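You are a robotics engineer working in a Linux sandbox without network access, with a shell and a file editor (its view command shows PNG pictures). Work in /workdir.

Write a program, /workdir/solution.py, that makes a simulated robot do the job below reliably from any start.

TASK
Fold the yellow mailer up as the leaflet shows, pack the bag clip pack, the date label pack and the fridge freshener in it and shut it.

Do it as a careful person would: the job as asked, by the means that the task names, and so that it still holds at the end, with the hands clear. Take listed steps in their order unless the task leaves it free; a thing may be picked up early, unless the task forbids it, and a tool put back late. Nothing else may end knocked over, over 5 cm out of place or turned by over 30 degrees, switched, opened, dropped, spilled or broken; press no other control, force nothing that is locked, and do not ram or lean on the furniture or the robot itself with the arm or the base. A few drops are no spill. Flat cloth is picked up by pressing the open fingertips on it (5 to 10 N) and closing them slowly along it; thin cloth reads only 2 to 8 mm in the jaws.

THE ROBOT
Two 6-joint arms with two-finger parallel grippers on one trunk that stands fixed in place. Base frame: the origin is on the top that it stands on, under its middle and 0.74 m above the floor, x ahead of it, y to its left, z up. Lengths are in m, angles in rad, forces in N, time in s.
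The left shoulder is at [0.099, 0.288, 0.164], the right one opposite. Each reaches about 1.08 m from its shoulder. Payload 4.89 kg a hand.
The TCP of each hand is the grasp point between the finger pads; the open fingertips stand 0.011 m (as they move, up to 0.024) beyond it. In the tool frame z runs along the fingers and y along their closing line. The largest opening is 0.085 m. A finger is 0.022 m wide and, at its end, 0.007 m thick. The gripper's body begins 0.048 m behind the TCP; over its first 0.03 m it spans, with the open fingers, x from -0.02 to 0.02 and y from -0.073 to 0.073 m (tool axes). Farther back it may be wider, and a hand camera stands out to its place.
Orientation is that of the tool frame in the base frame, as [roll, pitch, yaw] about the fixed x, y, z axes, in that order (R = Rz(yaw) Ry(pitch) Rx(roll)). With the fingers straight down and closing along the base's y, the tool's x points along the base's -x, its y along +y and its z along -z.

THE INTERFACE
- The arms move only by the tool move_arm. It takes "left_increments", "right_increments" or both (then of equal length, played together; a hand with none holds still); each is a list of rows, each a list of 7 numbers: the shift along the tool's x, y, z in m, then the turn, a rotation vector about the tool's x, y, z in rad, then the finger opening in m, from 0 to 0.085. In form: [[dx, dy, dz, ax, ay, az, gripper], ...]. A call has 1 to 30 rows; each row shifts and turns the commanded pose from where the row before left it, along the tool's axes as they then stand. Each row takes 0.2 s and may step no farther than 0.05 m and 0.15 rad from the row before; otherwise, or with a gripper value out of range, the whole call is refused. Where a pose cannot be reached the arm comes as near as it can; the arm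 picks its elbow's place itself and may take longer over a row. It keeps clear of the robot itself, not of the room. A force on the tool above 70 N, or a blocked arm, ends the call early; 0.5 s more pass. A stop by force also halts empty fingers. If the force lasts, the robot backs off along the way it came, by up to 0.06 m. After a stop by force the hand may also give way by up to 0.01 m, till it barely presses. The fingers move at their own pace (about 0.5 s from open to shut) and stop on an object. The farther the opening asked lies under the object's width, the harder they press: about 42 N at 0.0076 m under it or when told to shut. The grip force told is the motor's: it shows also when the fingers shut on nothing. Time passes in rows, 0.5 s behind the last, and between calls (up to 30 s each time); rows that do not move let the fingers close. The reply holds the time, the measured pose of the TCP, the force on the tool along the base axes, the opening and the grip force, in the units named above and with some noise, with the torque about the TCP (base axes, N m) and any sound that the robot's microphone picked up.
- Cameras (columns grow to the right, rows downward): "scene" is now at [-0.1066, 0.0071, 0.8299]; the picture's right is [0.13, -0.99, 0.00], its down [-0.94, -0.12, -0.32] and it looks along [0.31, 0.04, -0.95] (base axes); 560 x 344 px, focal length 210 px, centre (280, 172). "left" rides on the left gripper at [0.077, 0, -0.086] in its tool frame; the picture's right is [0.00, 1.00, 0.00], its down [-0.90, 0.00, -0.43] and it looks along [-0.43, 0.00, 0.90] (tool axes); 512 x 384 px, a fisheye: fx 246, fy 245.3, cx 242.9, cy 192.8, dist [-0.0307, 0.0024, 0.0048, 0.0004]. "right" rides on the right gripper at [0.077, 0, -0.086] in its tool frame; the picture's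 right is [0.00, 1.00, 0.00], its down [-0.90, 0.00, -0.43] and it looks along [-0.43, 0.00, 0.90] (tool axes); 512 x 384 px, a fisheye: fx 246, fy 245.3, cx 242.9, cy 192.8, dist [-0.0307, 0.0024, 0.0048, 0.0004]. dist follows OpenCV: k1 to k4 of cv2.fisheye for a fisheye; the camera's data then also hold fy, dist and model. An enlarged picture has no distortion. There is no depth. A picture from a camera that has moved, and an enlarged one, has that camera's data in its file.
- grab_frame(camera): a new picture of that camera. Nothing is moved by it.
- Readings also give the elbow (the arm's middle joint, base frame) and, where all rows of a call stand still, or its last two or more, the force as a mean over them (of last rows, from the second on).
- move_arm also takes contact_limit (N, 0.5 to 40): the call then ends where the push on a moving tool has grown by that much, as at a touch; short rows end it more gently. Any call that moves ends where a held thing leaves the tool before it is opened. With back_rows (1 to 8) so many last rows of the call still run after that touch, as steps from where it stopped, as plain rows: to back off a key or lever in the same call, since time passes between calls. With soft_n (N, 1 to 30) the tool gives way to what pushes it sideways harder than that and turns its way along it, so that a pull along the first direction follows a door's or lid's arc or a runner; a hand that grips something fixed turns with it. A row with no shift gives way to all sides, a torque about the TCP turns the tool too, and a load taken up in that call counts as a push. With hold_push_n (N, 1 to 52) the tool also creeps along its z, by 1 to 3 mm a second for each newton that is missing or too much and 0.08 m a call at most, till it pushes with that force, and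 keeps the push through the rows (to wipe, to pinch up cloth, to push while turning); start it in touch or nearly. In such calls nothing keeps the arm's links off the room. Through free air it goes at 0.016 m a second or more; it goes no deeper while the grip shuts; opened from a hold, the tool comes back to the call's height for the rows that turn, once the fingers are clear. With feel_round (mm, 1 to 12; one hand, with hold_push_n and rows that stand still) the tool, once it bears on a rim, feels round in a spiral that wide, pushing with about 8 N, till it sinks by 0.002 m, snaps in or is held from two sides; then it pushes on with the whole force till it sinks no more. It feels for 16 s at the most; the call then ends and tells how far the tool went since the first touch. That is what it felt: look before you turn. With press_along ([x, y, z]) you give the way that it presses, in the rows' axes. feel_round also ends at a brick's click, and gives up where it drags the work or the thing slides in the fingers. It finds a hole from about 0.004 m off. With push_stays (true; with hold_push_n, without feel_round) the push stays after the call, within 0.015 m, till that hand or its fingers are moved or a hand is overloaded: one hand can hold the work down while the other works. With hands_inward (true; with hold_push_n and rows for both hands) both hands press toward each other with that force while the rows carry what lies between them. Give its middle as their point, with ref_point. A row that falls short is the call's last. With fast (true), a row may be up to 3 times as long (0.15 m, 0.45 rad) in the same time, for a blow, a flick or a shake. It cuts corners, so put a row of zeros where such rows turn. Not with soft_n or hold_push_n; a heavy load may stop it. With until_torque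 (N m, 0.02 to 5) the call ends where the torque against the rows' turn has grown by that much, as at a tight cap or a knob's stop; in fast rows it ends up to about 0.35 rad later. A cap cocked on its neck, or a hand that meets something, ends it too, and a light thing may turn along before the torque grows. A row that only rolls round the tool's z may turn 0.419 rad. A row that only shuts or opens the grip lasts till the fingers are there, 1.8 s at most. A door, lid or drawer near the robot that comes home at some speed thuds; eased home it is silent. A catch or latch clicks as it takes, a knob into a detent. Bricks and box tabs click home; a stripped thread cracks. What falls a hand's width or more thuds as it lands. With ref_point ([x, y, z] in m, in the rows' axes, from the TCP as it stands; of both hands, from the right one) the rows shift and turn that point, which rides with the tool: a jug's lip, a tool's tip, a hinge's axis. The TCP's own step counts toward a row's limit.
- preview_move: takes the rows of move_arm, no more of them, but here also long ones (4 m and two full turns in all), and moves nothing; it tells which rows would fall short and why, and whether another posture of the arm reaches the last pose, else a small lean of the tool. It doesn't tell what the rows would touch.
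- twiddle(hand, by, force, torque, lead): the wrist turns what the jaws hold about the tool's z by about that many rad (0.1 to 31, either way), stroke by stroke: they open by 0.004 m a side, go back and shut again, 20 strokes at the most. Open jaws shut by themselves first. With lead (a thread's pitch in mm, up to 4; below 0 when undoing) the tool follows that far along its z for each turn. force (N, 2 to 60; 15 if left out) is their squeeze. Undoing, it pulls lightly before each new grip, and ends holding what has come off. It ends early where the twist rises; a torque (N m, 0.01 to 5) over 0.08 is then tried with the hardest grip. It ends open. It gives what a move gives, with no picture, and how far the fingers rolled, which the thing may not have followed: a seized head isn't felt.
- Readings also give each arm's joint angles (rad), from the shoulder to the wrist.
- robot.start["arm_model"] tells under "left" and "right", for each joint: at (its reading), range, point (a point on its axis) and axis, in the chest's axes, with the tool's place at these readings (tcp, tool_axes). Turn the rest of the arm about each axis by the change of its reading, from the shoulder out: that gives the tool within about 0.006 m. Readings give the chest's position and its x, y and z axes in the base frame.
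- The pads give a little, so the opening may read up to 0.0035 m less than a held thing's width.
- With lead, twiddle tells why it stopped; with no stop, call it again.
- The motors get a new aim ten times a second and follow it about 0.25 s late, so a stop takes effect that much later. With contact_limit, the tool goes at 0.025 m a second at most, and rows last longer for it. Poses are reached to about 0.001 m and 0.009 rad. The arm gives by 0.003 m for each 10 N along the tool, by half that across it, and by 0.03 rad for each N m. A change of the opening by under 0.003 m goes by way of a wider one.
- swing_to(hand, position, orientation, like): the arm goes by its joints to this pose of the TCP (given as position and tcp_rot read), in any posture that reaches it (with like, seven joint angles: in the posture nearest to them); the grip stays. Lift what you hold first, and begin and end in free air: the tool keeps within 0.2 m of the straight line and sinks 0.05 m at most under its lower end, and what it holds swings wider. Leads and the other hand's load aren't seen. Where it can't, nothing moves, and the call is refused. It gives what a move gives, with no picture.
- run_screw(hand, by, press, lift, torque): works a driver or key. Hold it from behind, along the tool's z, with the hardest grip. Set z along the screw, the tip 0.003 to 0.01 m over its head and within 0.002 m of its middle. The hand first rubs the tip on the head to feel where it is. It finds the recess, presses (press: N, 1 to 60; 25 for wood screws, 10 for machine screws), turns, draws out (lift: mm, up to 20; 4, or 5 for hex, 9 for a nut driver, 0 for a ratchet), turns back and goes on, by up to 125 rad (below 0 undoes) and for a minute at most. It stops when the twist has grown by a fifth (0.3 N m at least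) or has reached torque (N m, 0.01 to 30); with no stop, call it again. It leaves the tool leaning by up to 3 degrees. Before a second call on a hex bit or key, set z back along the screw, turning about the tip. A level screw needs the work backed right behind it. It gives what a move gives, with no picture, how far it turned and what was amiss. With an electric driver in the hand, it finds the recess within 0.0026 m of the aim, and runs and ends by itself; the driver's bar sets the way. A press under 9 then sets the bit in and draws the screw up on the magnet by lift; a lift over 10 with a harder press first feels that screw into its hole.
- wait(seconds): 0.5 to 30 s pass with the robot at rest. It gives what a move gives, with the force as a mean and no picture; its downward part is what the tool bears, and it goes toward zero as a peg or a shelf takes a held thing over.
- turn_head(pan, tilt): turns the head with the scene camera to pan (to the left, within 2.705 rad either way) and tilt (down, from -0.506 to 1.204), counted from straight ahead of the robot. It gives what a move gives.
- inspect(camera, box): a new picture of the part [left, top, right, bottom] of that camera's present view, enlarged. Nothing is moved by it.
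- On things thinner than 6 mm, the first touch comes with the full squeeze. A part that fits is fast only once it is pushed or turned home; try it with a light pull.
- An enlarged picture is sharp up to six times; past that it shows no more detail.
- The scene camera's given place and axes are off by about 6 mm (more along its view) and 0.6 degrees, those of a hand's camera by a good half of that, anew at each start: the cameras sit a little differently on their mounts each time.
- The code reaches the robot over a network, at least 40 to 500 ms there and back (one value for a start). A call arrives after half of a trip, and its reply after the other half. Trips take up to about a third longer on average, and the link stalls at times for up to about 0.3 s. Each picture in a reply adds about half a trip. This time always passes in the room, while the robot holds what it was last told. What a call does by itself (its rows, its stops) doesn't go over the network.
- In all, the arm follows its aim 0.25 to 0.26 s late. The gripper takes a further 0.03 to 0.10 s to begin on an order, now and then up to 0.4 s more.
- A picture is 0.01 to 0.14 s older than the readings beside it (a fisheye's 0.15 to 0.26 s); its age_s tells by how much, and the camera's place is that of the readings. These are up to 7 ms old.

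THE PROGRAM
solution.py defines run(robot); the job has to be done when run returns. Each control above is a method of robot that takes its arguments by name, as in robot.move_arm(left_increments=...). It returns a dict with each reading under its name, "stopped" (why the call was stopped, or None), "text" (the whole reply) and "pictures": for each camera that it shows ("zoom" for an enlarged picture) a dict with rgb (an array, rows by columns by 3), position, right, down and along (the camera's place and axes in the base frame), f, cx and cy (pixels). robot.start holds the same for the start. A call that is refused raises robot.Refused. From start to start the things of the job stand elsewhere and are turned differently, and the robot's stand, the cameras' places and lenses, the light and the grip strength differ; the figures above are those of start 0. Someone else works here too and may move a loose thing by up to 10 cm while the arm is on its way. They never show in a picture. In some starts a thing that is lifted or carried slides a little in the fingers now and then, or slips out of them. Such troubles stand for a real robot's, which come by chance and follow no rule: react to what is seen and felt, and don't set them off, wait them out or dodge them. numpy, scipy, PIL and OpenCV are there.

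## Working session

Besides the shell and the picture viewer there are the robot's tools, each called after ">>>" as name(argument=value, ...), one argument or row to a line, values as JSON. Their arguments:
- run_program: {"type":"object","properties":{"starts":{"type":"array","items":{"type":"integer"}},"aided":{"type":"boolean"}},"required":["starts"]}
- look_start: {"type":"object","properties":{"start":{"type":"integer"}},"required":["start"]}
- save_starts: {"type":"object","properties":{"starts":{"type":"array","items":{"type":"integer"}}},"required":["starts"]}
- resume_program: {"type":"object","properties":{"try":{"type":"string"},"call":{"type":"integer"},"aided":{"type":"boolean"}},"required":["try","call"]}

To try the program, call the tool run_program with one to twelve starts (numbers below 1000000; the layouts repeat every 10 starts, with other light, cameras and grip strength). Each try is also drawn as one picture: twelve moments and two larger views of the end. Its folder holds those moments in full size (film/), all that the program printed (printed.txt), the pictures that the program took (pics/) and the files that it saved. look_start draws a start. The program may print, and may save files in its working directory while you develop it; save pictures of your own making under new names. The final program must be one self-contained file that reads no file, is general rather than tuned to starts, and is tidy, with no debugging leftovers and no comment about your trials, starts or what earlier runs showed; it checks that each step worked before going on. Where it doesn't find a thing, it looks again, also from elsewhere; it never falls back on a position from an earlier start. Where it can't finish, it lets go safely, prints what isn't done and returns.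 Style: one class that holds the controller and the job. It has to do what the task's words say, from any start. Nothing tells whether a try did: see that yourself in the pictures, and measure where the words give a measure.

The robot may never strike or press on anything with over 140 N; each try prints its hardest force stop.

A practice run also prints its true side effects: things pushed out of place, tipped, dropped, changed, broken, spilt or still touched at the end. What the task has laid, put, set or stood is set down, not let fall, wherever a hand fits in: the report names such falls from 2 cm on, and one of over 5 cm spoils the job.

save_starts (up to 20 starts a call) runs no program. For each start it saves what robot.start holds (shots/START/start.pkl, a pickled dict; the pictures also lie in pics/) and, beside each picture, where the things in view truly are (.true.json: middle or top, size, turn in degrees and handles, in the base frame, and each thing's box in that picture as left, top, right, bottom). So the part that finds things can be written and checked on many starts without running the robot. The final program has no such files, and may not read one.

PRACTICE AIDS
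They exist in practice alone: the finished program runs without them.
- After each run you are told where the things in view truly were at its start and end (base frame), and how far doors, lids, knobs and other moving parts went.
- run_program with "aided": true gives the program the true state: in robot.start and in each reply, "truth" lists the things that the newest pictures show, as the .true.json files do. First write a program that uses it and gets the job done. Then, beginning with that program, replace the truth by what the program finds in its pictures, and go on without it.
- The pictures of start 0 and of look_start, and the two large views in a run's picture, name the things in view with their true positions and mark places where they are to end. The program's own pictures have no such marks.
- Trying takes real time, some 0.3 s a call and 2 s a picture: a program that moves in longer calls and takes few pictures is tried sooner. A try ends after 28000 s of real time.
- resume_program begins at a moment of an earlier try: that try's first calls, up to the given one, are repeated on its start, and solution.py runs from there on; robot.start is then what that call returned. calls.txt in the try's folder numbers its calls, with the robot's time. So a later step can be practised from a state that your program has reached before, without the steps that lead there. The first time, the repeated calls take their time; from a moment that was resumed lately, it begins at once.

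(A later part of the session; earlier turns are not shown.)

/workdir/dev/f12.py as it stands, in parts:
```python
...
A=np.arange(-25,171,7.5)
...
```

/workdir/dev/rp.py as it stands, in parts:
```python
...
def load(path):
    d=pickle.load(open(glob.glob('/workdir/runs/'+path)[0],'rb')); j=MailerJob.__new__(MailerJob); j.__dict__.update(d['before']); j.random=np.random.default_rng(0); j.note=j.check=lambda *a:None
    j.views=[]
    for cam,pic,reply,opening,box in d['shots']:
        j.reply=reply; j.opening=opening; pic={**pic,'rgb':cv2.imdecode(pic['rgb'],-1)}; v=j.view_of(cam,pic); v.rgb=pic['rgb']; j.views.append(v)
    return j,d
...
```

>>> run_program(
  starts=[21090,32191,43292,54393,65494,76595,87696,98797,109898,120999],
)

```text
start 21090: the program ran to its end; ended at 1097 s after 564 calls; force stops 0; side effects: none; picture: runs/097_start21090/film.png
truly, at the start (base frame, m): yellow mailer middle [0.229, 0.067, 0.002], turned 110.0 degrees; bag clip pack middle [0.227, -0.279, 0.009], turned 176.0 degrees; yellow mailer inside top [0.225, 0.066, 0.003], turned 110.0 degrees; date label pack middle [0.047, -0.17, 0.008], turned 105.0 degrees; fridge freshener middle [0.195, 0.426, 0.009], turned 147.0 degrees; yellow mailer left front ear middle [0.358, -0.019, 0.002], turned to -0.0 degrees (shut 90.0, open 0.0); yellow mailer left inner wall middle [0.304, -0.139, 0.002], turned to 0.0 degrees (shut 90.0, open 0.0); yellow mailer left wall top middle [0.291, -0.102, 0.002], turned to 0.0 degrees (shut 90.0, open 0.0); yellow mailer left outer wall middle [0.277, -0.065, 0.002], turned to -0.0 degrees (shut 90.0, open 0.0); yellow mailer front wall middle [0.316, 0.099, 0.002], turned to -0.0 degrees (shut 90.0, open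 0.0)
truly, at the end (base frame, m): yellow mailer middle [0.242, 0.0, 0.002], turned -89.0 degrees
truly, parts that move: yellow mailer left front ear turns from 90 (shut) to 0 (open) degrees: -0 at the start, -42.2 to 152.4 on the way, 89.5 at the end; yellow mailer left inner wall turns from 90 (shut) to 0 (open) degrees: 0 at the start, -0.1 to 134.3 on the way, 97.5 at the end; yellow mailer left wall top turns from 90 (shut) to 0 (open) degrees: 0 at the start, -1.3 to 85.2 on the way, 81.8 at the end; yellow mailer left outer wall turns from 90 (shut) to 0 (open) degrees: -0 at the start, -1.7 to 90.5 on the way, 89.7 at the end; yellow mailer front wall turns from 90 (shut) to 0 (open) degrees: -0 at the start, -0 to 151.3 on the way, 89.2 at the end; yellow mailer right front ear turns from 90 (shut) to 0 (open) degrees: -0 at the start, -42.2 to 156.5 on the way, 89.5 at the end; yellow mailer left lid wing turns from 90 (shut) to 0 (open) degrees: 0 at the start, -0.1 to 172 on the way, 90 at the end; yellow mailer tuck flap turns from 90 (shut) to 0 (open) degrees: -0 at the start, -0 to 119 on the way, 89.8 at the end
The mailer is folded, packed and shut.

start 32191: the program ran to its end; ended at 1064 s after 556 calls; force stops 0; side effects: none; picture: runs/097_start32191/film.png
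truly, at the start (base frame, m): yellow mailer middle [0.169, 0.082, 0.002], turned 64.0 degrees; bag clip pack middle [0.133, -0.245, 0.009], turned 42.0 degrees; yellow mailer inside top [0.165, 0.084, 0.003], turned 64.0 degrees; date label pack middle [0.262, -0.181, 0.008], turned 174.0 degrees; fridge freshener middle [0.259, 0.447, 0.009], turned -126.0 degrees; yellow mailer right inner wall middle [0.264, 0.279, 0.002], turned to 0.0 degrees (shut 90.0, open 0.0); yellow mailer right wall top middle [0.247, 0.244, 0.002], turned to 0.0 degrees (shut 90.0, open 0.0)
truly, at the end (base frame, m): 
truly, parts that move: yellow mailer right inner wall turns from 90 (shut) to 0 (open) degrees: 0 at the start, -0.1 to 137.2 on the way, 95.5 at the end; yellow mailer right wall top turns from 90 (shut) to 0 (open) degrees: 0 at the start, -0.4 to 85.5 on the way, 83.9 at the end; yellow mailer left front ear turns from 90 (shut) to 0 (open) degrees: -0 at the start, -44.3 to 150.2 on the way, 89.5 at the end; yellow mailer left wall top turns from 90 (shut) to 0 (open) degrees: 0 at the start, -1.1 to 84.8 on the way, 81.6 at the end; yellow mailer left inner wall turns from 90 (shut) to 0 (open) degrees: 0 at the start, 0 to 132.2 on the way, 97.8 at the end; yellow mailer left outer wall turns from 90 (shut) to 0 (open) degrees: -0 at the start, -0.9 to 90.5 on the way, 89.7 at the end; yellow mailer front wall turns from 90 (shut) to 0 (open) degrees: -0 at the start, -0 to 151.8 on the way, 88.6 at the end; yellow mailer left back ear turns from 90 (shut) to 0 (open) degrees: 0 at the start, -12.2 to 149.2 on the way, 89.5 at the end
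The mailer is folded, packed and shut.

start 43292: the program ran to its end; ended at 1130 s after 601 calls; force stops 0; side effects: none; picture: runs/097_start43292/film.png
truly, at the start (base frame, m): yellow mailer middle [0.201, -0.021, 0.002], turned 77.0 degrees; bag clip pack middle [0.32, -0.263, 0.009], turned 91.0 degrees; yellow mailer inside top [0.197, -0.02, 0.003], turned 77.0 degrees; date label pack middle [0.007, -0.228, 0.008], turned 171.0 degrees; fridge freshener middle [0.165, 0.285, 0.009], turned -110.0 degrees; yellow mailer right front ear middle [0.319, 0.08, 0.002], turned to -0.0 degrees (shut 90.0, open 0.0)
truly, at the end (base frame, m): 
truly, parts that move: yellow mailer right front ear turns from 90 (shut) to 0 (open) degrees: -0 at the start, -40.9 to 155.1 on the way, 89.5 at the end; yellow mailer right back ear turns from 90 (shut) to 0 (open) degrees: 0 at the start, -12 to 155.7 on the way, 89.5 at the end; yellow mailer right inner wall turns from 90 (shut) to 0 (open) degrees: 0 at the start, 0 to 137.1 on the way, 94.9 at the end; yellow mailer right wall top turns from 90 (shut) to 0 (open) degrees: 0 at the start, -0.6 to 86 on the way, 84.5 at the end; yellow mailer right lid wing turns from 90 (shut) to 0 (open) degrees: 0 at the start, -14 to 167.9 on the way, 89.2 at the end; yellow mailer right outer wall turns from 90 (shut) to 0 (open) degrees: -0 at the start, -0.2 to 90.5 on the way, 89.6 at the end; yellow mailer back wall turns from 90 (shut) to 0 (open) degrees: -0 at the start, -0.1 to 143.4 on the way, 91 at the end; yellow mailer lid turns from 90 (shut) to 0 (open) degrees: -0 at the start, -35.6 to 90.9 on the way, 90.9 at the end
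The mailer is folded, packed and shut.

start 54393: the program ran to its end; ended at 984 s after 570 calls; force stops 0; side effects: none; picture: runs/097_start54393/film.png
truly, at the start (base frame, m): yellow mailer middle [0.232, 0.069, 0.002], turned 76.0 degrees; bag clip pack middle [0.182, -0.338, 0.009], turned -71.0 degrees; yellow mailer inside top [0.228, 0.07, 0.003], turned 76.0 degrees; date label pack middle [0.053, -0.198, 0.008], turned -74.0 degrees; fridge freshener middle [0.287, 0.451, 0.009], turned 50.0 degrees; yellow mailer right front ear middle [0.351, 0.169, 0.002], turned to -0.0 degrees (shut 90.0, open 0.0); yellow mailer left front ear middle [0.291, -0.074, 0.002], turned to -0.0 degrees (shut 90.0, open 0.0); yellow mailer right inner wall middle [0.284, 0.282, 0.002], turned to 0.0 degrees (shut 90.0, open 0.0); yellow mailer right wall top middle [0.275, 0.244, 0.002], turned to 0.0 degrees (shut 90.0, open 0.0); yellow mailer front wall middle [0.322, 0.047, 0.002], turned to -0.0 degrees (shut 90.0, open 0.0); yellow mailer right outer wall middle [0.265, 0.205, 0.002], turned to -0.0 degrees (shut 90.0, open 0.0)
truly, at the end (base frame, m): yellow mailer middle [0.237, 0.002, 0.002], turned -90.0 degrees
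truly, parts that move: yellow mailer right front ear turns from 90 (shut) to 0 (open) degrees: -0 at the start, -42.5 to 156.1 on the way, 89.5 at the end; yellow mailer left front ear turns from 90 (shut) to 0 (open) degrees: -0 at the start, -42.5 to 152.8 on the way, 89.5 at the end; yellow mailer right inner wall turns from 90 (shut) to 0 (open) degrees: 0 at the start, -0.1 to 138.8 on the way, 93.6 at the end; yellow mailer right wall top turns from 90 (shut) to 0 (open) degrees: 0 at the start, -1.4 to 87.4 on the way, 85.8 at the end; yellow mailer front wall turns from 90 (shut) to 0 (open) degrees: -0 at the start, -0.4 to 151.2 on the way, 88.4 at the end; yellow mailer right outer wall turns from 90 (shut) to 0 (open) degrees: -0 at the start, -0.2 to 90.5 on the way, 89.6 at the end; yellow mailer left inner wall turns from 90 (shut) to 0 (open) degrees: 0 at the start, 0 to 132 on the way, 97.4 at the end; yellow mailer left wall top turns from 90 (shut) to 0 (open) degrees: 0 at the start, -1.3 to 85.8 on the way, 82 at the end
The mailer is folded, packed and shut.

start 65494: the program ran to its end; ended at 910 s after 542 calls; force stops 0; side effects: none; picture: runs/097_start65494/film.png
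truly, at the start (base frame, m): yellow mailer middle [0.188, 0.16, 0.002], turned 107.0 degrees; bag clip pack middle [0.087, -0.101, 0.009], turned 25.0 degrees; yellow mailer inside top [0.184, 0.159, 0.003], turned 107.0 degrees; date label pack middle [0.105, -0.245, 0.008], turned -137.0 degrees; fridge freshener middle [0.279, 0.497, 0.009], turned 130.0 degrees; yellow mailer left front ear middle [0.313, 0.068, 0.002], turned to -0.0 degrees (shut 90.0, open 0.0); yellow mailer left outer wall middle [0.23, 0.027, 0.002], turned to -0.0 degrees (shut 90.0, open 0.0); yellow mailer left wall top middle [0.242, -0.011, 0.002], turned to 0.0 degrees (shut 90.0, open 0.0); yellow mailer front wall middle [0.277, 0.188, 0.002], turned to -0.0 degrees (shut 90.0, open 0.0); yellow mailer left inner wall middle [0.254, -0.049, 0.002], turned to 0.0 degrees (shut 90.0, open 0.0); yellow mailer right front ear middle [0.238, 0.307, 0.002], turned to -0.0 degrees (shut 90.0, open 0.0); yellow mailer left back ear middle [0.138, 0.013, 0.002], turned to 0.0 degrees (shut 90.0, open 0.0); yellow mailer back wall middle [0.099, 0.133, 0.002], turned to -0.0 degrees (shut 90.0, open 0.0); yellow mailer right inner wall middle [0.123, 0.369, 0.002], turned to 0.0 degrees (shut 90.0, open 0.0); yellow mailer right wall top middle [0.135, 0.332, 0.002], turned to 0.0 degrees (shut 90.0, open 0.0)
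truly, at the end (base frame, m): 
truly, parts that move: yellow mailer left front ear turns from 90 (shut) to 0 (open) degrees: -0 at the start, -44.9 to 153.3 on the way, 89.5 at the end; yellow mailer left outer wall turns from 90 (shut) to 0 (open) degrees: -0 at the start, -2.2 to 90.4 on the way, 89.7 at the end; yellow mailer left wall top turns from 90 (shut) to 0 (open) degrees: 0 at the start, -1 to 80.8 on the way, 79.4 at the end; yellow mailer front wall turns from 90 (shut) to 0 (open) degrees: -0 at the start, -0 to 151.8 on the way, 89 at the end; yellow mailer left inner wall turns from 90 (shut) to 0 (open) degrees: 0 at the start, 0 to 132.9 on the way, 99.9 at the end; yellow mailer right front ear turns from 90 (shut) to 0 (open) degrees: -0 at the start, -44.9 to 154.3 on the way, 89.5 at the end; yellow mailer left back ear turns from 90 (shut) to 0 (open) degrees: 0 at the start, -11.7 to 152.3 on the way, 89.5 at the end; yellow mailer back wall turns from 90 (shut) to 0 (open) degrees: -0 at the start, -0.1 to 143.4 on the way, 91 at the end
The mailer is folded, packed and shut.

start 76595: the program ran to its end; ended at 988 s after 529 calls; force stops 1, the hardest at 70 N; side effects: none; picture: runs/097_start76595/film.png
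truly, at the start (base frame, m): yellow mailer middle [0.193, -0.019, 0.002], turned -72.0 degrees; bag clip pack middle [0.088, 0.272, 0.009], turned -177.0 degrees; yellow mailer inside top [0.197, -0.018, 0.003], turned -72.0 degrees; date label pack middle [0.251, 0.233, 0.008], turned -133.0 degrees; fridge freshener middle [0.109, -0.266, 0.009], turned -61.0 degrees; yellow mailer right lid wing middle [0.405, -0.077, 0.002], turned to 0.0 degrees (shut 90.0, open 0.0); yellow mailer tuck flap middle [0.453, 0.063, 0.002], turned to -0.0 degrees (shut 90.0, open 0.0); yellow mailer right back ear middle [0.318, -0.111, 0.002], turned to 0.0 degrees (shut 90.0, open 0.0); yellow mailer left lid wing middle [0.333, 0.15, 0.002], turned to 0.0 degrees (shut 90.0, open 0.0); yellow mailer lid middle [0.369, 0.037, 0.002], turned to -0.0 degrees (shut 90.0, open 0.0); mailer leaflet middle [0.427, -0.448, 0.133], turned -101.0 degrees; yellow mailer back wall middle [0.282, 0.009, 0.002], turned to -0.0 degrees (shut 90.0, open 0.0); yellow mailer right inner wall middle [0.26, -0.228, 0.002], turned to 0.0 degrees (shut 90.0, open 0.0); yellow mailer right wall top middle [0.248, -0.19, 0.002], turned to 0.0 degrees (shut 90.0, open 0.0); yellow mailer left back ear middle [0.243, 0.128, 0.002], turned to 0.0 degrees (shut 90.0, open 0.0); yellow mailer right outer wall middle [0.236, -0.152, 0.002], turned to -0.0 degrees (shut 90.0, open 0.0)
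truly, at the end (base frame, m): mailer leaflet middle [0.427, -0.448, 0.133], turned -101.0 degrees
truly, parts that move: yellow mailer right lid wing turns from 90 (shut) to 0 (open) degrees: 0 at the start, 0 to 164.8 on the way, 88.5 at the end; yellow mailer tuck flap turns from 90 (shut) to 0 (open) degrees: -0 at the start, -0.5 to 114.4 on the way, 90.1 at the end; yellow mailer right back ear turns from 90 (shut) to 0 (open) degrees: 0 at the start, -10.8 to 149.9 on the way, 89.5 at the end; yellow mailer left lid wing turns from 90 (shut) to 0 (open) degrees: 0 at the start, -22.3 to 170.5 on the way, 89.2 at the end; yellow mailer lid turns from 90 (shut) to 0 (open) degrees: -0 at the start, -37 to 89.5 on the way, 89.5 at the end; yellow mailer back wall turns from 90 (shut) to 0 (open) degrees: -0 at the start, -0.1 to 142.9 on the way, 91 at the end; yellow mailer right inner wall turns from 90 (shut) to 0 (open) degrees: 0 at the start, 0 to 132 on the way, 85.8 at the end; yellow mailer right wall top turns from 90 (shut) to 0 (open) degrees: 0 at the start, -0.8 to 94.6 on the way, 94.3 at the end
The mailer is folded, packed and shut.

start 87696: the program ran to its end; ended at 926 s after 522 calls; force stops 0; side effects: none; picture: runs/097_start87696/film.png
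truly, at the start (base frame, m): yellow mailer middle [0.17, -0.064, 0.002], turned -115.0 degrees; bag clip pack middle [0.002, 0.188, 0.009], turned -103.0 degrees; yellow mailer inside top [0.173, -0.065, 0.003], turned -115.0 degrees; date label pack middle [0.151, 0.232, 0.008], turned -128.0 degrees; fridge freshener middle [0.231, -0.327, 0.009], turned -81.0 degrees; mailer leaflet middle [0.469, -0.49, 0.133], turned -102.0 degrees; yellow mailer tuck flap middle [0.416, -0.179, 0.002], turned to -0.0 degrees (shut 90.0, open 0.0); yellow mailer right lid wing middle [0.286, -0.249, 0.002], turned to 0.0 degrees (shut 90.0, open 0.0); yellow mailer lid middle [0.337, -0.142, 0.002], turned to -0.0 degrees (shut 90.0, open 0.0); yellow mailer left lid wing middle [0.387, -0.033, 0.002], turned to 0.0 degrees (shut 90.0, open 0.0); yellow mailer left back ear middle [0.305, 0.011, 0.002], turned to 0.0 degrees (shut 90.0, open 0.0); yellow mailer left inner wall middle [0.262, 0.135, 0.002], turned to 0.0 degrees (shut 90.0, open 0.0); yellow mailer back wall middle [0.254, -0.103, 0.002], turned to -0.0 degrees (shut 90.0, open 0.0); yellow mailer right back ear middle [0.2, -0.216, 0.002], turned to 0.0 degrees (shut 90.0, open 0.0); yellow mailer left wall top middle [0.246, 0.099, 0.002], turned to 0.0 degrees (shut 90.0, open 0.0); yellow mailer left outer wall middle [0.229, 0.063, 0.002], turned to -0.0 degrees (shut 90.0, open 0.0)
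truly, at the end (base frame, m): mailer leaflet middle [0.469, -0.49, 0.133], turned -102.0 degrees
truly, parts that move: yellow mailer tuck flap turns from 90 (shut) to 0 (open) degrees: -0 at the start, -0 to 117.6 on the way, 89.8 at the end; yellow mailer right lid wing turns from 90 (shut) to 0 (open) degrees: 0 at the start, 0 to 167.4 on the way, 89.2 at the end; yellow mailer lid turns from 90 (shut) to 0 (open) degrees: -0 at the start, -35.8 to 89.9 on the way, 89.9 at the end; yellow mailer left lid wing turns from 90 (shut) to 0 (open) degrees: 0 at the start, -22 to 170.5 on the way, 89.2 at the end; yellow mailer left back ear turns from 90 (shut) to 0 (open) degrees: 0 at the start, -12.2 to 158.4 on the way, 89.5 at the end; yellow mailer left inner wall turns from 90 (shut) to 0 (open) degrees: 0 at the start, 0 to 138.2 on the way, 94.2 at the end; yellow mailer back wall turns from 90 (shut) to 0 (open) degrees: -0 at the start, -0.1 to 143.6 on the way, 91 at the end; yellow mailer right back ear turns from 90 (shut) to 0 (open) degrees: 0 at the start, -12.2 to 153 on the way, 89.5 at the end
The mailer is folded, packed and shut.

start 98797: the program ran to its end; ended at 1036 s after 644 calls; force stops 0; side effects: none; picture: runs/097_start98797/film.png
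truly, at the start (base frame, m): yellow mailer middle [0.038, -0.175, 0.002], turned -93.0 degrees; bag clip pack middle [0.198, 0.066, 0.009], turned -108.0 degrees; yellow mailer inside top [0.042, -0.175, 0.003], turned -93.0 degrees; date label pack middle [0.177, 0.257, 0.008], turned 135.0 degrees; fridge freshener middle [-0.013, -0.657, 0.009], turned -106.0 degrees; mailer leaflet middle [0.343, -0.623, 0.133], turned -104.0 degrees; yellow mailer tuck flap middle [0.309, -0.191, 0.002], turned to -0.0 degrees (shut 90.0, open 0.0); yellow mailer right lid wing middle [0.214, -0.305, 0.002], turned to 0.0 degrees (shut 90.0, open 0.0); yellow mailer left lid wing middle [0.228, -0.067, 0.002], turned to 0.0 degrees (shut 90.0, open 0.0); yellow mailer lid middle [0.222, -0.186, 0.002], turned to -0.0 degrees (shut 90.0, open 0.0); yellow mailer right back ear middle [0.122, -0.305, 0.002], turned to 0.0 degrees (shut 90.0, open 0.0); yellow mailer left back ear middle [0.137, -0.055, 0.002], turned to 0.0 degrees (shut 90.0, open 0.0)
truly, at the end (base frame, m): yellow mailer middle [0.211, 0.008, 0.002], turned -90.0 degrees; mailer leaflet middle [0.343, -0.623, 0.133], turned -104.0 degrees
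truly, parts that move: yellow mailer tuck flap turns from 90 (shut) to 0 (open) degrees: -0 at the start, -0.1 to 99.1 on the way, 84.2 at the end; yellow mailer right lid wing turns from 90 (shut) to 0 (open) degrees: 0 at the start, 0 to 171.5 on the way, 89.2 at the end; yellow mailer left lid wing turns from 90 (shut) to 0 (open) degrees: 0 at the start, -20.9 to 171.1 on the way, 89.2 at the end; yellow mailer lid turns from 90 (shut) to 0 (open) degrees: -0 at the start, -35.5 to 95 on the way, 95 at the end; yellow mailer right back ear turns from 90 (shut) to 0 (open) degrees: 0 at the start, -12.3 to 153.7 on the way, 89.5 at the end; yellow mailer left back ear turns from 90 (shut) to 0 (open) degrees: 0 at the start, -12.3 to 154.9 on the way, 89.5 at the end; yellow mailer left inner wall turns from 90 (shut) to 0 (open) degrees: 0 at the start, 0 to 137.1 on the way, 98.1 at the end; yellow mailer left wall top turns from 90 (shut) to 0 (open) degrees: 0 at the start, -1.1 to 83.5 on the way, 81.3 at the end
The mailer is folded, packed and shut.

start 109898: the program ran to its end; ended at 1037 s after 515 calls; force stops 0; side effects: none; picture: runs/097_start109898/film.png
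truly, at the start (base frame, m): yellow mailer middle [0.179, -0.065, 0.002], turned -111.0 degrees; bag clip pack middle [0.041, 0.141, 0.009], turned -61.0 degrees; yellow mailer inside top [0.183, -0.067, 0.003], turned -111.0 degrees; date label pack middle [0.154, 0.31, 0.008], turned -151.0 degrees; fridge freshener middle [0.196, -0.426, 0.009], turned 176.0 degrees; mailer leaflet middle [0.444, -0.553, 0.133], turned -101.0 degrees; yellow mailer tuck flap middle [0.433, -0.165, 0.002], turned to -0.0 degrees (shut 90.0, open 0.0); yellow mailer right lid wing middle [0.307, -0.243, 0.002], turned to 0.0 degrees (shut 90.0, open 0.0); yellow mailer lid middle [0.351, -0.133, 0.002], turned to -0.0 degrees (shut 90.0, open 0.0); yellow mailer left lid wing middle [0.394, -0.022, 0.002], turned to 0.0 degrees (shut 90.0, open 0.0); yellow mailer right back ear middle [0.219, -0.215, 0.002], turned to 0.0 degrees (shut 90.0, open 0.0); yellow mailer left back ear middle [0.31, 0.018, 0.002], turned to 0.0 degrees (shut 90.0, open 0.0); yellow mailer back wall middle [0.266, -0.099, 0.002], turned to -0.0 degrees (shut 90.0, open 0.0); yellow mailer left inner wall middle [0.259, 0.139, 0.002], turned to 0.0 degrees (shut 90.0, open 0.0); yellow mailer left wall top middle [0.245, 0.102, 0.002], turned to 0.0 degrees (shut 90.0, open 0.0); yellow mailer left outer wall middle [0.23, 0.065, 0.002], turned to -0.0 degrees (shut 90.0, open 0.0)
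truly, at the end (base frame, m): mailer leaflet middle [0.444, -0.553, 0.133], turned -101.0 degrees
truly, parts that move: yellow mailer tuck flap turns from 90 (shut) to 0 (open) degrees: -0 at the start, -0.2 to 115.6 on the way, 89.4 at the end; yellow mailer right lid wing turns from 90 (shut) to 0 (open) degrees: 0 at the start, 0 to 172 on the way, 90 at the end; yellow mailer lid turns from 90 (shut) to 0 (open) degrees: -0 at the start, -34.2 to 90.3 on the way, 90.3 at the end; yellow mailer left lid wing turns from 90 (shut) to 0 (open) degrees: 0 at the start, -22.8 to 165.1 on the way, 89.2 at the end; yellow mailer right back ear turns from 90 (shut) to 0 (open) degrees: 0 at the start, -11.8 to 149.2 on the way, 89.5 at the end; yellow mailer left back ear turns from 90 (shut) to 0 (open) degrees: 0 at the start, -11.8 to 155.5 on the way, 89.5 at the end; yellow mailer back wall turns from 90 (shut) to 0 (open) degrees: -0 at the start, -0.1 to 143.4 on the way, 91 at the end; yellow mailer left inner wall turns from 90 (shut) to 0 (open) degrees: 0 at the start, 0 to 137.9 on the way, 95.5 at the end
The mailer is folded, packed and shut.

start 120999: the program ran to its end; ended at 993 s after 588 calls; force stops 1, the hardest at 70 N; side effects: none; picture: runs/097_start120999/film.png
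truly, at the start (base frame, m): yellow mailer middle [0.202, -0.008, 0.002], turned 101.0 degrees; bag clip pack middle [0.078, -0.279, 0.009], turned 113.0 degrees; yellow mailer inside top [0.198, -0.009, 0.003], turned 101.0 degrees; date label pack middle [0.217, -0.344, 0.008], turned 121.0 degrees; fridge freshener middle [0.183, 0.369, 0.009], turned 88.0 degrees; yellow mailer front wall middle [0.293, 0.009, 0.002], turned to -0.0 degrees (shut 90.0, open 0.0); yellow mailer right front ear middle [0.269, 0.132, 0.002], turned to -0.0 degrees (shut 90.0, open 0.0)
truly, at the end (base frame, m): 
truly, parts that move: yellow mailer front wall turns from 90 (shut) to 0 (open) degrees: -0 at the start, -0 to 150.7 on the way, 88.6 at the end; yellow mailer right front ear turns from 90 (shut) to 0 (open) degrees: -0 at the start, -40.4 to 160.1 on the way, 89.5 at the end; yellow mailer left inner wall turns from 90 (shut) to 0 (open) degrees: 0 at the start, 0 to 130.6 on the way, 98.7 at the end; yellow mailer left wall top turns from 90 (shut) to 0 (open) degrees: 0 at the start, -1.1 to 83.6 on the way, 80.6 at the end; yellow mailer left outer wall turns from 90 (shut) to 0 (open) degrees: -0 at the start, -1.3 to 90.5 on the way, 89.7 at the end; yellow mailer left back ear turns from 90 (shut) to 0 (open) degrees: 0 at the start, -12.6 to 153.6 on the way, 89.5 at the end; yellow mailer left front ear turns from 90 (shut) to 0 (open) degrees: -0 at the start, -40.4 to 154.5 on the way, 89.5 at the end; yellow mailer left lid wing turns from 90 (shut) to 0 (open) degrees: 0 at the start, 0 to 172 on the way, 89.2 at the end
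The mailer is folded, packed and shut.
```

```bash
cd /workdir && cat /tmp/q4.py; cat dev/ends.py; python3 /tmp/q4.py 097; ls runs/097_start98797/film; tail -75 runs/097_start98797/calls.txt | tr '\n' ';'; ls runs/097_start98797/pics | tail -40 | grep png | tr '\n' ' '
```

```text
import glob,cv2,numpy as np,sys
rows=[]
for r in sorted(glob.glob('/workdir/runs/%s_*'%sys.argv[1]),key=lambda r:int(r.split('start')[1])%10):
    f=cv2.imread(r+'/film.png'); end=f[604:996,0:640]; end=cv2.resize(end[80:300,170:470],(300,220))
    z=sorted(glob.glob(r+'/pics/*zoom.png'),key=lambda p:int(p.split('/')[-1].split('_')[0]))
    a=cv2.resize(cv2.imread(z[-7]),(300,200)); cv2.putText(a,r.split('start')[1],(2,18),0,0.7,(255,0,255),2)
    rows.append(np.vstack([a,end]))
rows+=[np.zeros_like(rows[0])]*(-len(rows)%5)
cv2.imwrite('/workdir/pics/a.png',np.vstack([np.hstack(rows[i:i+5]) for i in range(0,len(rows),5)]))
"""last scene close-ups: before the lid is folded, and at the end"""
import sys,glob,json,cv2,numpy as np
run=sys.argv[1]; cols=[]
for d in sorted(glob.glob('/workdir/runs/%s_start*'%run)):
    f=sorted(glob.glob(d+'/film/*.png'))[-1]; im=cv2.imread(f); h,w=im.shape[:2]
    z=sorted(glob.glob(d+'/pics/*zoom*.png'))
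    row=[]
    for p in [z[i] for i in map(int,sys.argv[2:])]:
        a=cv2.imread(p); s=min(250/a.shape[1],200/a.shape[0]); a=cv2.resize(a,None,fx=s,fy=s,interpolation=cv2.INTER_AREA); b=np.zeros((200,250,3),np.uint8); b[:a.shape[0],:a.shape[1]]=a; row.append(b)
    c=np.concatenate(row,0); cv2.putText(c,d.split('start')[-1],(4,20),0,.7,(255,0,255),2); cols.append(c)
while len(cols)%5: cols.append(cols[0]*0)
cv2.imwrite('/workdir/pics/a.png',np.concatenate([np.concatenate(cols[i:i+5],1) for i in range(0,len(cols),5)],0))
00_0s.png
01_45s.png
02_82s.png
03_110s.png
04_158s.png
05_235s.png
06_373s.png
07_519s.png
08_681s.png
09_797s.png
10_910s.png
11_1036s.png
570 897.9 s inspect;571 898.0 s grab_frame;572 898.2 s grab_frame;573 903.4 s move_arm;574 905.4 s move_arm;575 906.4 s move_arm;576 910.0 s move_arm;577 912.0 s move_arm;578 913.3 s move_arm;579 914.1 s move_arm;580 915.2 s move_arm;581 915.3 s inspect;582 915.5 s grab_frame;583 915.6 s grab_frame;584 916.1 s inspect;585 916.3 s grab_frame;586 916.5 s grab_frame;587 924.3 s move_arm;588 928.1 s move_arm;589 937.2 s move_arm;590 938.0 s move_arm;591 938.1 s inspect;592 938.2 s grab_frame;593 938.4 s grab_frame;594 938.7 s inspect;595 938.9 s grab_frame;596 939.1 s grab_frame;597 943.4 s move_arm;598 947.4 s move_arm;599 947.5 s inspect;600 947.6 s grab_frame;601 947.8 s grab_frame;602 950.4 s move_arm;603 951.1 s move_arm;604 957.7 s move_arm;605 962.7 s move_arm;606 967.6 s move_arm;607 968.9 s move_arm;608 970.1 s move_arm;609 970.2 s inspect;610 970.4 s grab_frame;611 970.5 s grab_frame;612 975.9 s move_arm;613 980.2 s move_arm;614 980.3 s inspect;615 980.5 s grab_frame;616 980.6 s grab_frame;617 981.0 s inspect;618 981.1 s grab_frame;619 981.3 s grab_frame;620 985.5 s move_arm;621 986.3 s move_arm;622 990.7 s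 move_arm;623 991.5 s move_arm;624 991.6 s inspect;625 991.7 s grab_frame;626 991.9 s grab_frame;627 994.1 s move_arm;628 994.9 s move_arm;629 1000.1 s move_arm;630 1004.0 s move_arm;631 1004.1 s inspect;632 1004.2 s grab_frame;633 1004.4 s grab_frame;634 1007.7 s move_arm;635 1014.3 s move_arm;636 1018.7 s move_arm;637 1023.5 s move_arm;638 1024.7 s move_arm;639 1025.9 s move_arm;640 1026.0 s inspect;641 1026.1 s grab_frame;642 1026.3 s grab_frame;643 1031.5 s move_arm;644 1035.7 s move_arm;648_left.png 649_right.png 658_zoom.png 659_left.png 660_right.png 663_zoom.png 664_left.png 665_right.png 666_zoom.png 667_left.png 668_right.png 673_zoom.png 674_left.png 675_right.png 680_zoom.png 681_left.png 682_right.png 690_zoom.png 691_left.png 692_right.png 
```

View /workdir/pics/a.png

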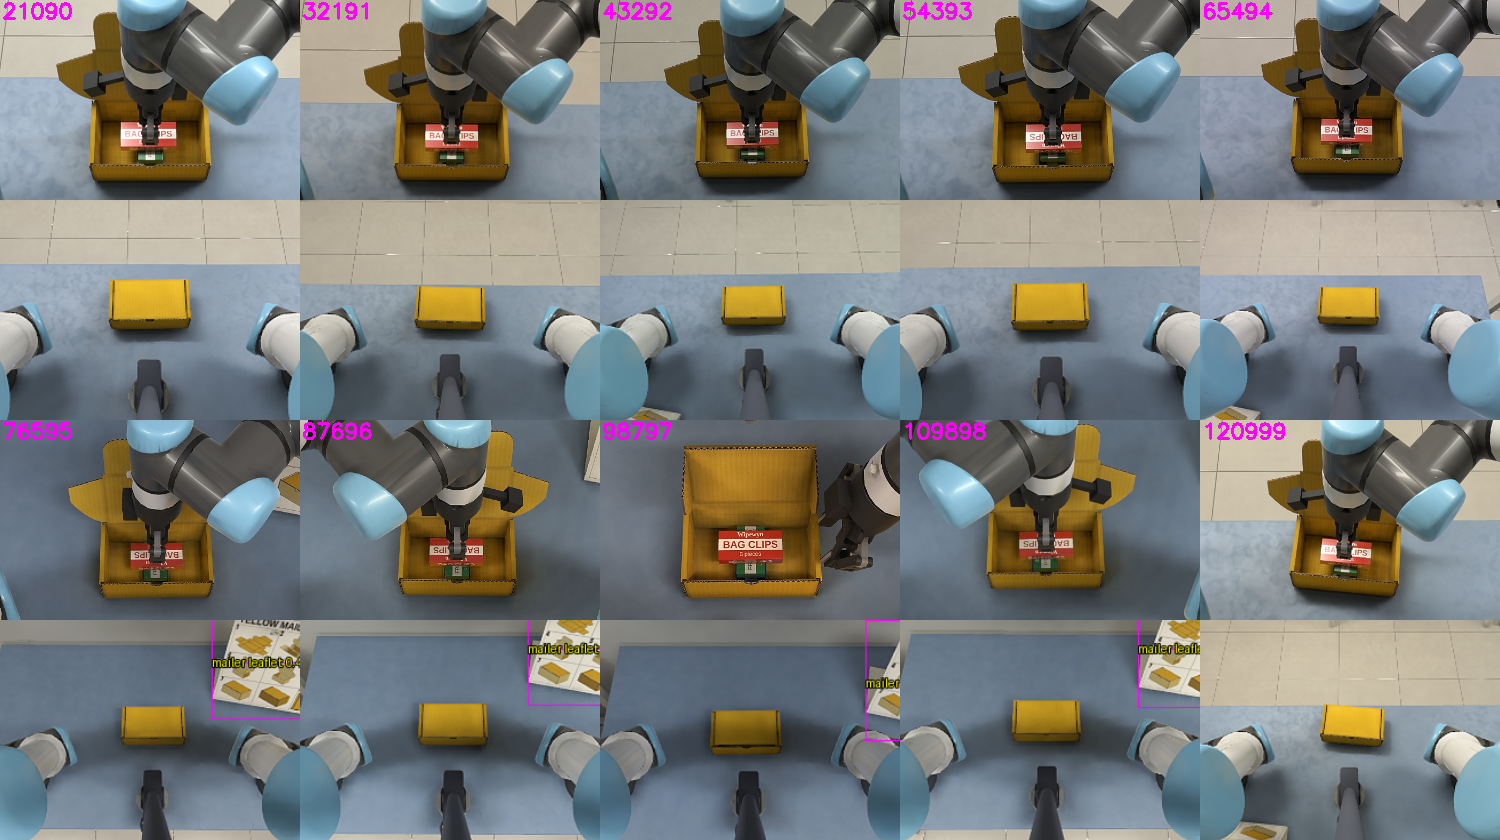

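View /workdir/runs/097_start98797/film.png

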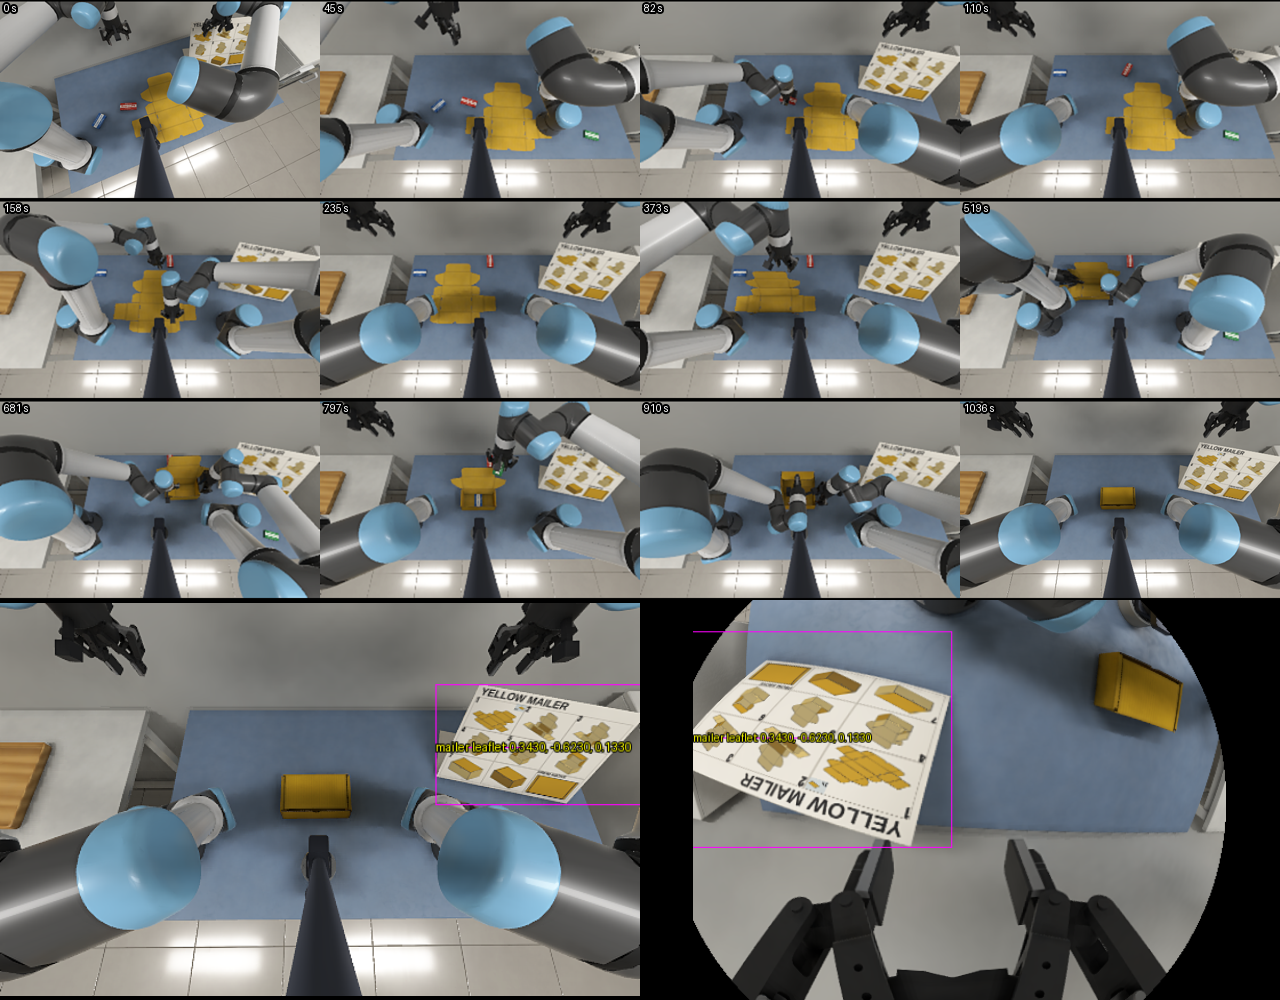

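```bash
cd /workdir && python3 - <<'EOF'
import glob,cv2,numpy as np
r='runs/097_start98797/pics/'
z=sorted(glob.glob(r+'*zoom.png'),key=lambda p:int(p.split('/')[-1].split('_')[0]))[-12:]
ims=[]
for p in z:
    a=cv2.resize(cv2.imread(p),(380,280)); cv2.putText(a,p.split('/')[-1][:3],(2,20),0,0.7,(255,0,255),2); ims.append(a)
cv2.imwrite('pics/a.png',np.vstack([np.hstack(ims[i:i+4]) for i in range(0,12,4)]))
EOF
sed -n 535,572p runs/097_start98797/calls.txt | tr '\n' ';'; grep -n "FOR_LID\|FOR_RIGHT =\|FOR_WALLS =" src/00_head.py; grep -a "lower_lid\|RETRY\|fold_flap" runs/089_start87/log.txt | cut -c1-200
```

```text
535 836.9 s move_arm;536 842.5 s move_arm;537 842.5 s inspect;538 842.7 s grab_frame;539 842.9 s grab_frame;540 844.6 s move_arm;541 847.0 s move_arm;542 848.0 s move_arm;543 849.4 s move_arm;544 849.5 s inspect;545 849.6 s grab_frame;546 849.8 s grab_frame;547 855.3 s move_arm;548 859.7 s move_arm;549 859.7 s inspect;550 859.9 s grab_frame;551 860.0 s grab_frame;552 861.8 s move_arm;553 863.1 s move_arm;554 869.6 s move_arm;555 872.2 s move_arm;556 872.3 s inspect;557 872.4 s grab_frame;558 872.6 s grab_frame;559 874.1 s move_arm;560 874.9 s move_arm;561 879.5 s move_arm;562 884.7 s move_arm;563 884.7 s inspect;564 884.9 s grab_frame;565 885.0 s grab_frame;566 887.4 s move_arm;567 888.7 s move_arm;568 895.2 s move_arm;569 897.8 s move_arm;570 897.9 s inspect;571 898.0 s grab_frame;572 898.2 s grab_frame;62:FOR_WALLS, FOR_RIGHT, FOR_LEFT, FOR_LID = np.array([(0.195, 0.152, -90), (0.275, 0.145, -90), (0.275, -0.145, -90), (0.235, 0, -90)])
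  note RETRY a move was stopped: stopped in row 1 (left hand): the force on the tool passed its limit at 70 N (the readings are from after the stop); the commanded pose is now the measured one ['side_
899.9 fold_flap l [  1 106 207] e [ 1.  -0.3  0.7] F [0 0 0] w40.5 H[ 2 -3 24] 
904.9 fold_flap l [  0  96 176] e [ 0.2 -0.2  1.2] F [4 0 4] w2.8/23N H[ 1 -2 22] 
906.9 fold_flap l [ -1  98 199] e [-0.5  1.1  0.5] F [3 2 5] w2.8/23N H[ 1 -2 23] 
908.8 fold_flap l [ -1  98 199] e [-1.1  0.8  1.2] F [ 0  0 -1] w50.4 H[ 1 -2 23] 
909.9 fold_flap l [ -1  68 249] e [ 0.3 -0.7 -2.4] F [0 0 1] w50.4 H[ 1 -2 23] 
932.1 lower_lid l [  0 -60  67] e [-0.4  0.2  0.8] F [1 0 0] w44.0 H[ 0 -1 23] 
937.2 lower_lid l [  0 -61 167] e [ 0.  -0.3 -0. ] F [0 0 0] w44.0 H[ 1 -2 22] 
```

View /workdir/pics/a.png

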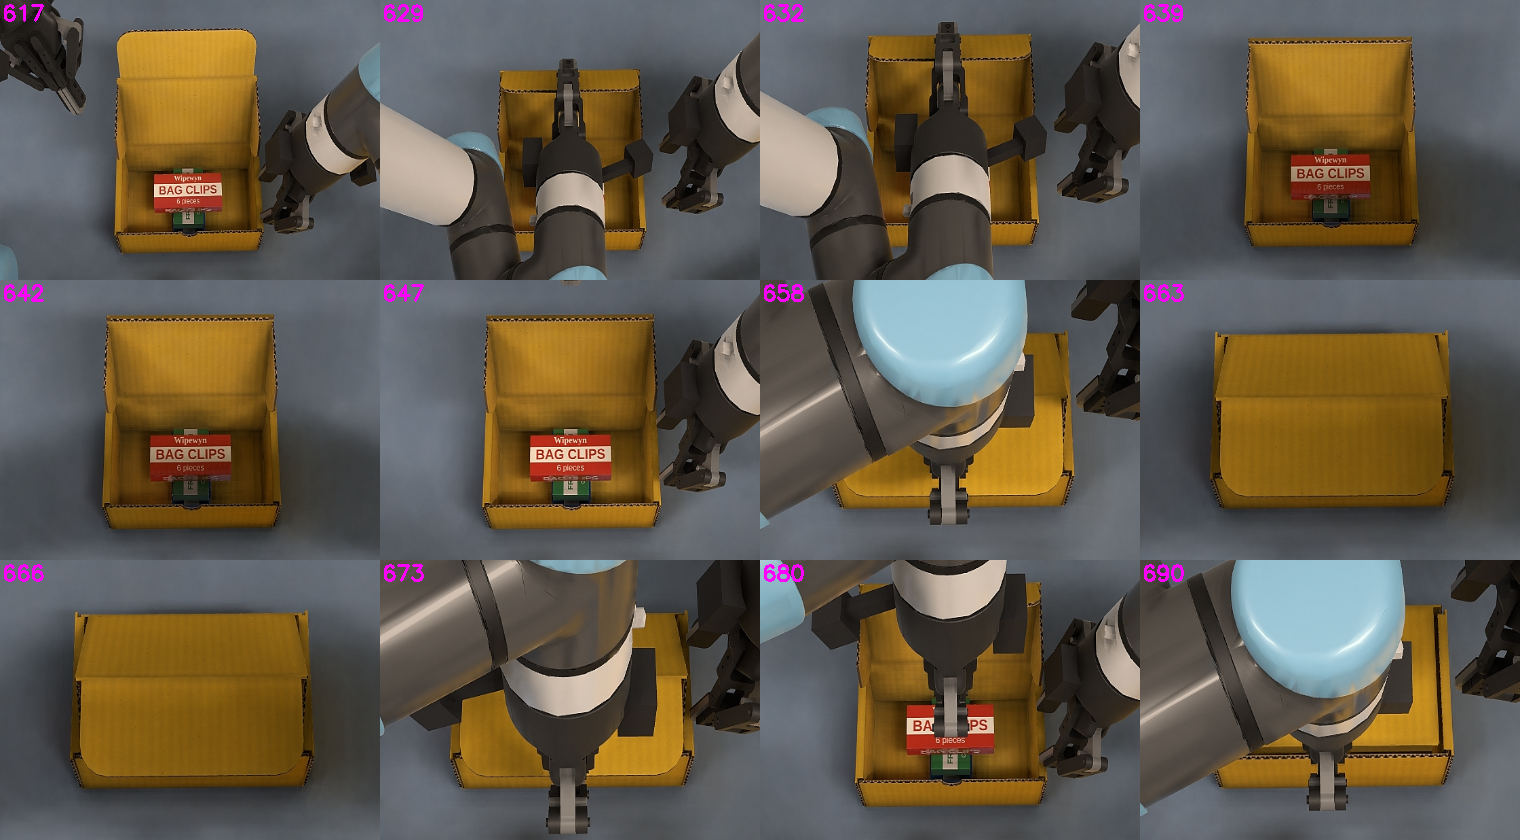

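```bash
cd /workdir && python3 - <<'EOF'
import json,glob,numpy as np
np.set_printoptions(precision=4,suppress=True)
def pose(f):
    d=json.load(open(f)); A=np.array([d['right'],d['down'],d['along']]).T
    C=np.array([[0,1,0],[-0.903,0,-0.43],[-0.43,0,0.903]]).T
    R=A@np.linalg.inv(C); return np.array(d['position'])-R@np.array([0.077,0,-0.086])+0.0243*R[:,2],R[:,2]
for r in ('097_start98797','091_start8797','089_start87','097_start109898'):
    print(r)
    fs=sorted(glob.glob('runs/%s/pics/*_left.json'%r),key=lambda p:int(p.split('/')[-1].split('_')[0]))[-(12 if '797' in r else 4):]
    for f in fs:
        n=int(f.split('/')[-1].split('_')[0])
        g=f.replace('%03d_left'%n,'%03d_right'%(n+1))
        try: print('  ',n,*pose(f),'  R',pose(g)[0])
        except Exception as e: print('  ',n,*pose(f))
EOF
grep -n "MAST" src/*.py | head; sed -n 555,594p runs/091_start8797/calls.txt | grep move | tr '\n' ';'
```

```text
097_start98797
   618 [0.2621 0.1485 0.171 ] [-0.4024 -0.4447 -0.8   ]   R [ 0.1951 -0.0999  0.0689]
   630 [0.2918 0.0113 0.1854] [ 0.9412  0.0137 -0.3372]   R [ 0.1943 -0.1177  0.136 ]
   633 [0.2918 0.0113 0.1854] [ 0.9412  0.0139 -0.3371]   R [ 0.1944 -0.1176  0.136 ]
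   640 [0.3607 0.4008 0.3802] [ 0.0024 -0.0007 -0.9998]   R [ 0.3604 -0.4006  0.3794]
   643 [0.3606 0.4008 0.3801] [ 0.0021 -0.0007 -0.9998]   R [ 0.3604 -0.4006  0.3794]
   648 [0.3233 0.0074 0.2145] [-0.5629 -0.0072 -0.8263]   R [ 0.1965 -0.0996  0.102 ]
   659 [0.1519 0.0093 0.1689] [ 0.2053  0.0025 -0.9786]   R [ 0.198  -0.0942  0.1729]
   664 [0.3578 0.4005 0.3791] [ 0.0012 -0.0025 -0.9998]   R [ 0.3612 -0.4005  0.3782]
   667 [0.3578 0.4006 0.379 ] [ 0.0012 -0.0025 -0.9998]   R [ 0.3612 -0.4005  0.3782]
   674 [0.0973 0.0087 0.1808] [-0.0891 -0.0039 -0.9959]   R [ 0.1994 -0.098   0.1023]
   681 [0.1448 0.0071 0.2481] [-0.0844 -0.001  -0.9962]   R [ 0.1992 -0.0947  0.0708]
   691 [0.1497 0.0104 0.1656] [ 0.2094  0.0028 -0.9777]   R [ 0.1977 -0.0933  0.1716]
091_start8797
   563 [0.2107 0.0021 0.1137] [-0.0029  0.0016 -0.9999]   R [ 0.3594 -0.4011  0.3814]
   569 [0.1977 0.1087 0.1022] [-0.0016 -0.339  -0.9406]   R [ 0.3359 -0.1235  0.1388]
   576 [0.1981 0.107  0.0697] [-0.0021 -0.3556 -0.9344]   R [ 0.2611 -0.1437  0.1714]
   583 [0.3427 0.1211 0.141 ] [-0.5888  0.1518 -0.7936]   R [ 0.1948 -0.1077  0.1038]
   591 [0.2612 0.1421 0.1713] [-0.4333 -0.4367 -0.7882]   R [ 0.1938 -0.1054  0.0698]
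   602 [0.2679 0.     0.2523] [ 0.479  -0.0071 -0.8777]   R [ 0.1937 -0.1055  0.0696]
   615 [0.1487 0.0034 0.1735] [ 0.3051 -0.0235 -0.9519]   R [ 0.1907 -0.1068  0.1428]
   618 [0.1496 0.0004 0.2404] [ 0.343  -0.0014 -0.9392]
   620 [0.1496 0.0004 0.2404] [ 0.343  -0.0014 -0.9392]   R [ 0.1908 -0.1068  0.1428]
   626 [ 0.1013 -0.0062  0.2071] [-0.084  -0.0111 -0.9962]   R [ 0.1882 -0.1054  0.1028]
   633 [0.1477 0.002  0.2579] [-0.0846 -0.0086 -0.9962]   R [ 0.1891 -0.1029  0.0709]
   645 [ 0.1309 -0.0022  0.1652] [ 0.2061  0.0219 -0.9782]   R [ 0.189  -0.1015  0.1735]
089_start87
   550 [0.3459 0.1234 0.1394] [-0.614   0.146  -0.7754]   R [ 0.1938 -0.106   0.1033]
   558 [0.2692 0.1399 0.171 ] [-0.4508 -0.4426 -0.775 ]   R [ 0.1953 -0.1052  0.0692]
   568 [0.2775 0.0004 0.2491] [ 0.4898 -0.0014 -0.8717]   R [ 0.1956 -0.1053  0.069 ]
   579 [0.1498 0.0019 0.1676] [ 0.2088  0.003  -0.9778]   R [ 0.196  -0.106   0.1726]
097_start109898
   531 [0.3727 0.1255 0.1415] [-0.5971  0.1398 -0.7896]   R [ 0.2265 -0.1047  0.1017]
   538 [0.2941 0.1429 0.1719] [-0.4235 -0.4447 -0.7891]   R [ 0.2284 -0.1035  0.0703]
   548 [0.3138 0.0006 0.2513] [ 0.4582  0.0014 -0.8886]   R [ 0.2288 -0.1042  0.0699]
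   562 [0.1828 0.0012 0.1682] [ 0.205  -0.0036 -0.9786]   R [ 0.2306 -0.1022  0.1726]
src/00_head.py:38:MAST = (np.array([[0, 0, 0.05], [-0.09, 0, 0.11], [0.0, 0, 0.12]]),
src/10_motion.py:171:                         (capsule_gaps(arm, arm) - SELF_MARGIN).min(), capsule_gaps(arm, MAST).min(),
src/15_look.py:9:        parts = [(MAST[0], MAST[0] + (MAST[1] - MAST[0]) * [[1], [1], [0.7]], MAST[2])]
src/20_packs.py:143:        away = unit(min(((place - post) * (1, 1, 0) for post in (*BASES, MAST[0][0])), key=np.linalg.norm))
src/20_packs.py:164:            blocked = nearest(way, lying) < 0.009 or nearest(way, BASES) < min(0.1, nearest(points, BASES)) or nearest(way, MAST[0][:1]) < 0.06
555 1053.0 s move_arm;556 1054.0 s move_arm;557 1055.3 s move_arm;558 1056.8 s move_arm;559 1057.8 s move_arm;560 1059.2 s move_arm;564 1066.4 s move_arm;569 1074.1 s move_arm;570 1075.7 s move_arm;574 1080.4 s move_arm;575 1081.9 s move_arm;576 1087.4 s move_arm;577 1091.6 s move_arm;581 1096.2 s move_arm;582 1103.0 s move_arm;583 1105.2 s move_arm;584 1106.1 s move_arm;585 1107.1 s move_arm;586 1110.7 s move_arm;587 1115.9 s move_arm;588 1116.9 s move_arm;589 1118.3 s move_arm;593 1125.0 s move_arm;594 1129.7 s move_arm;
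```

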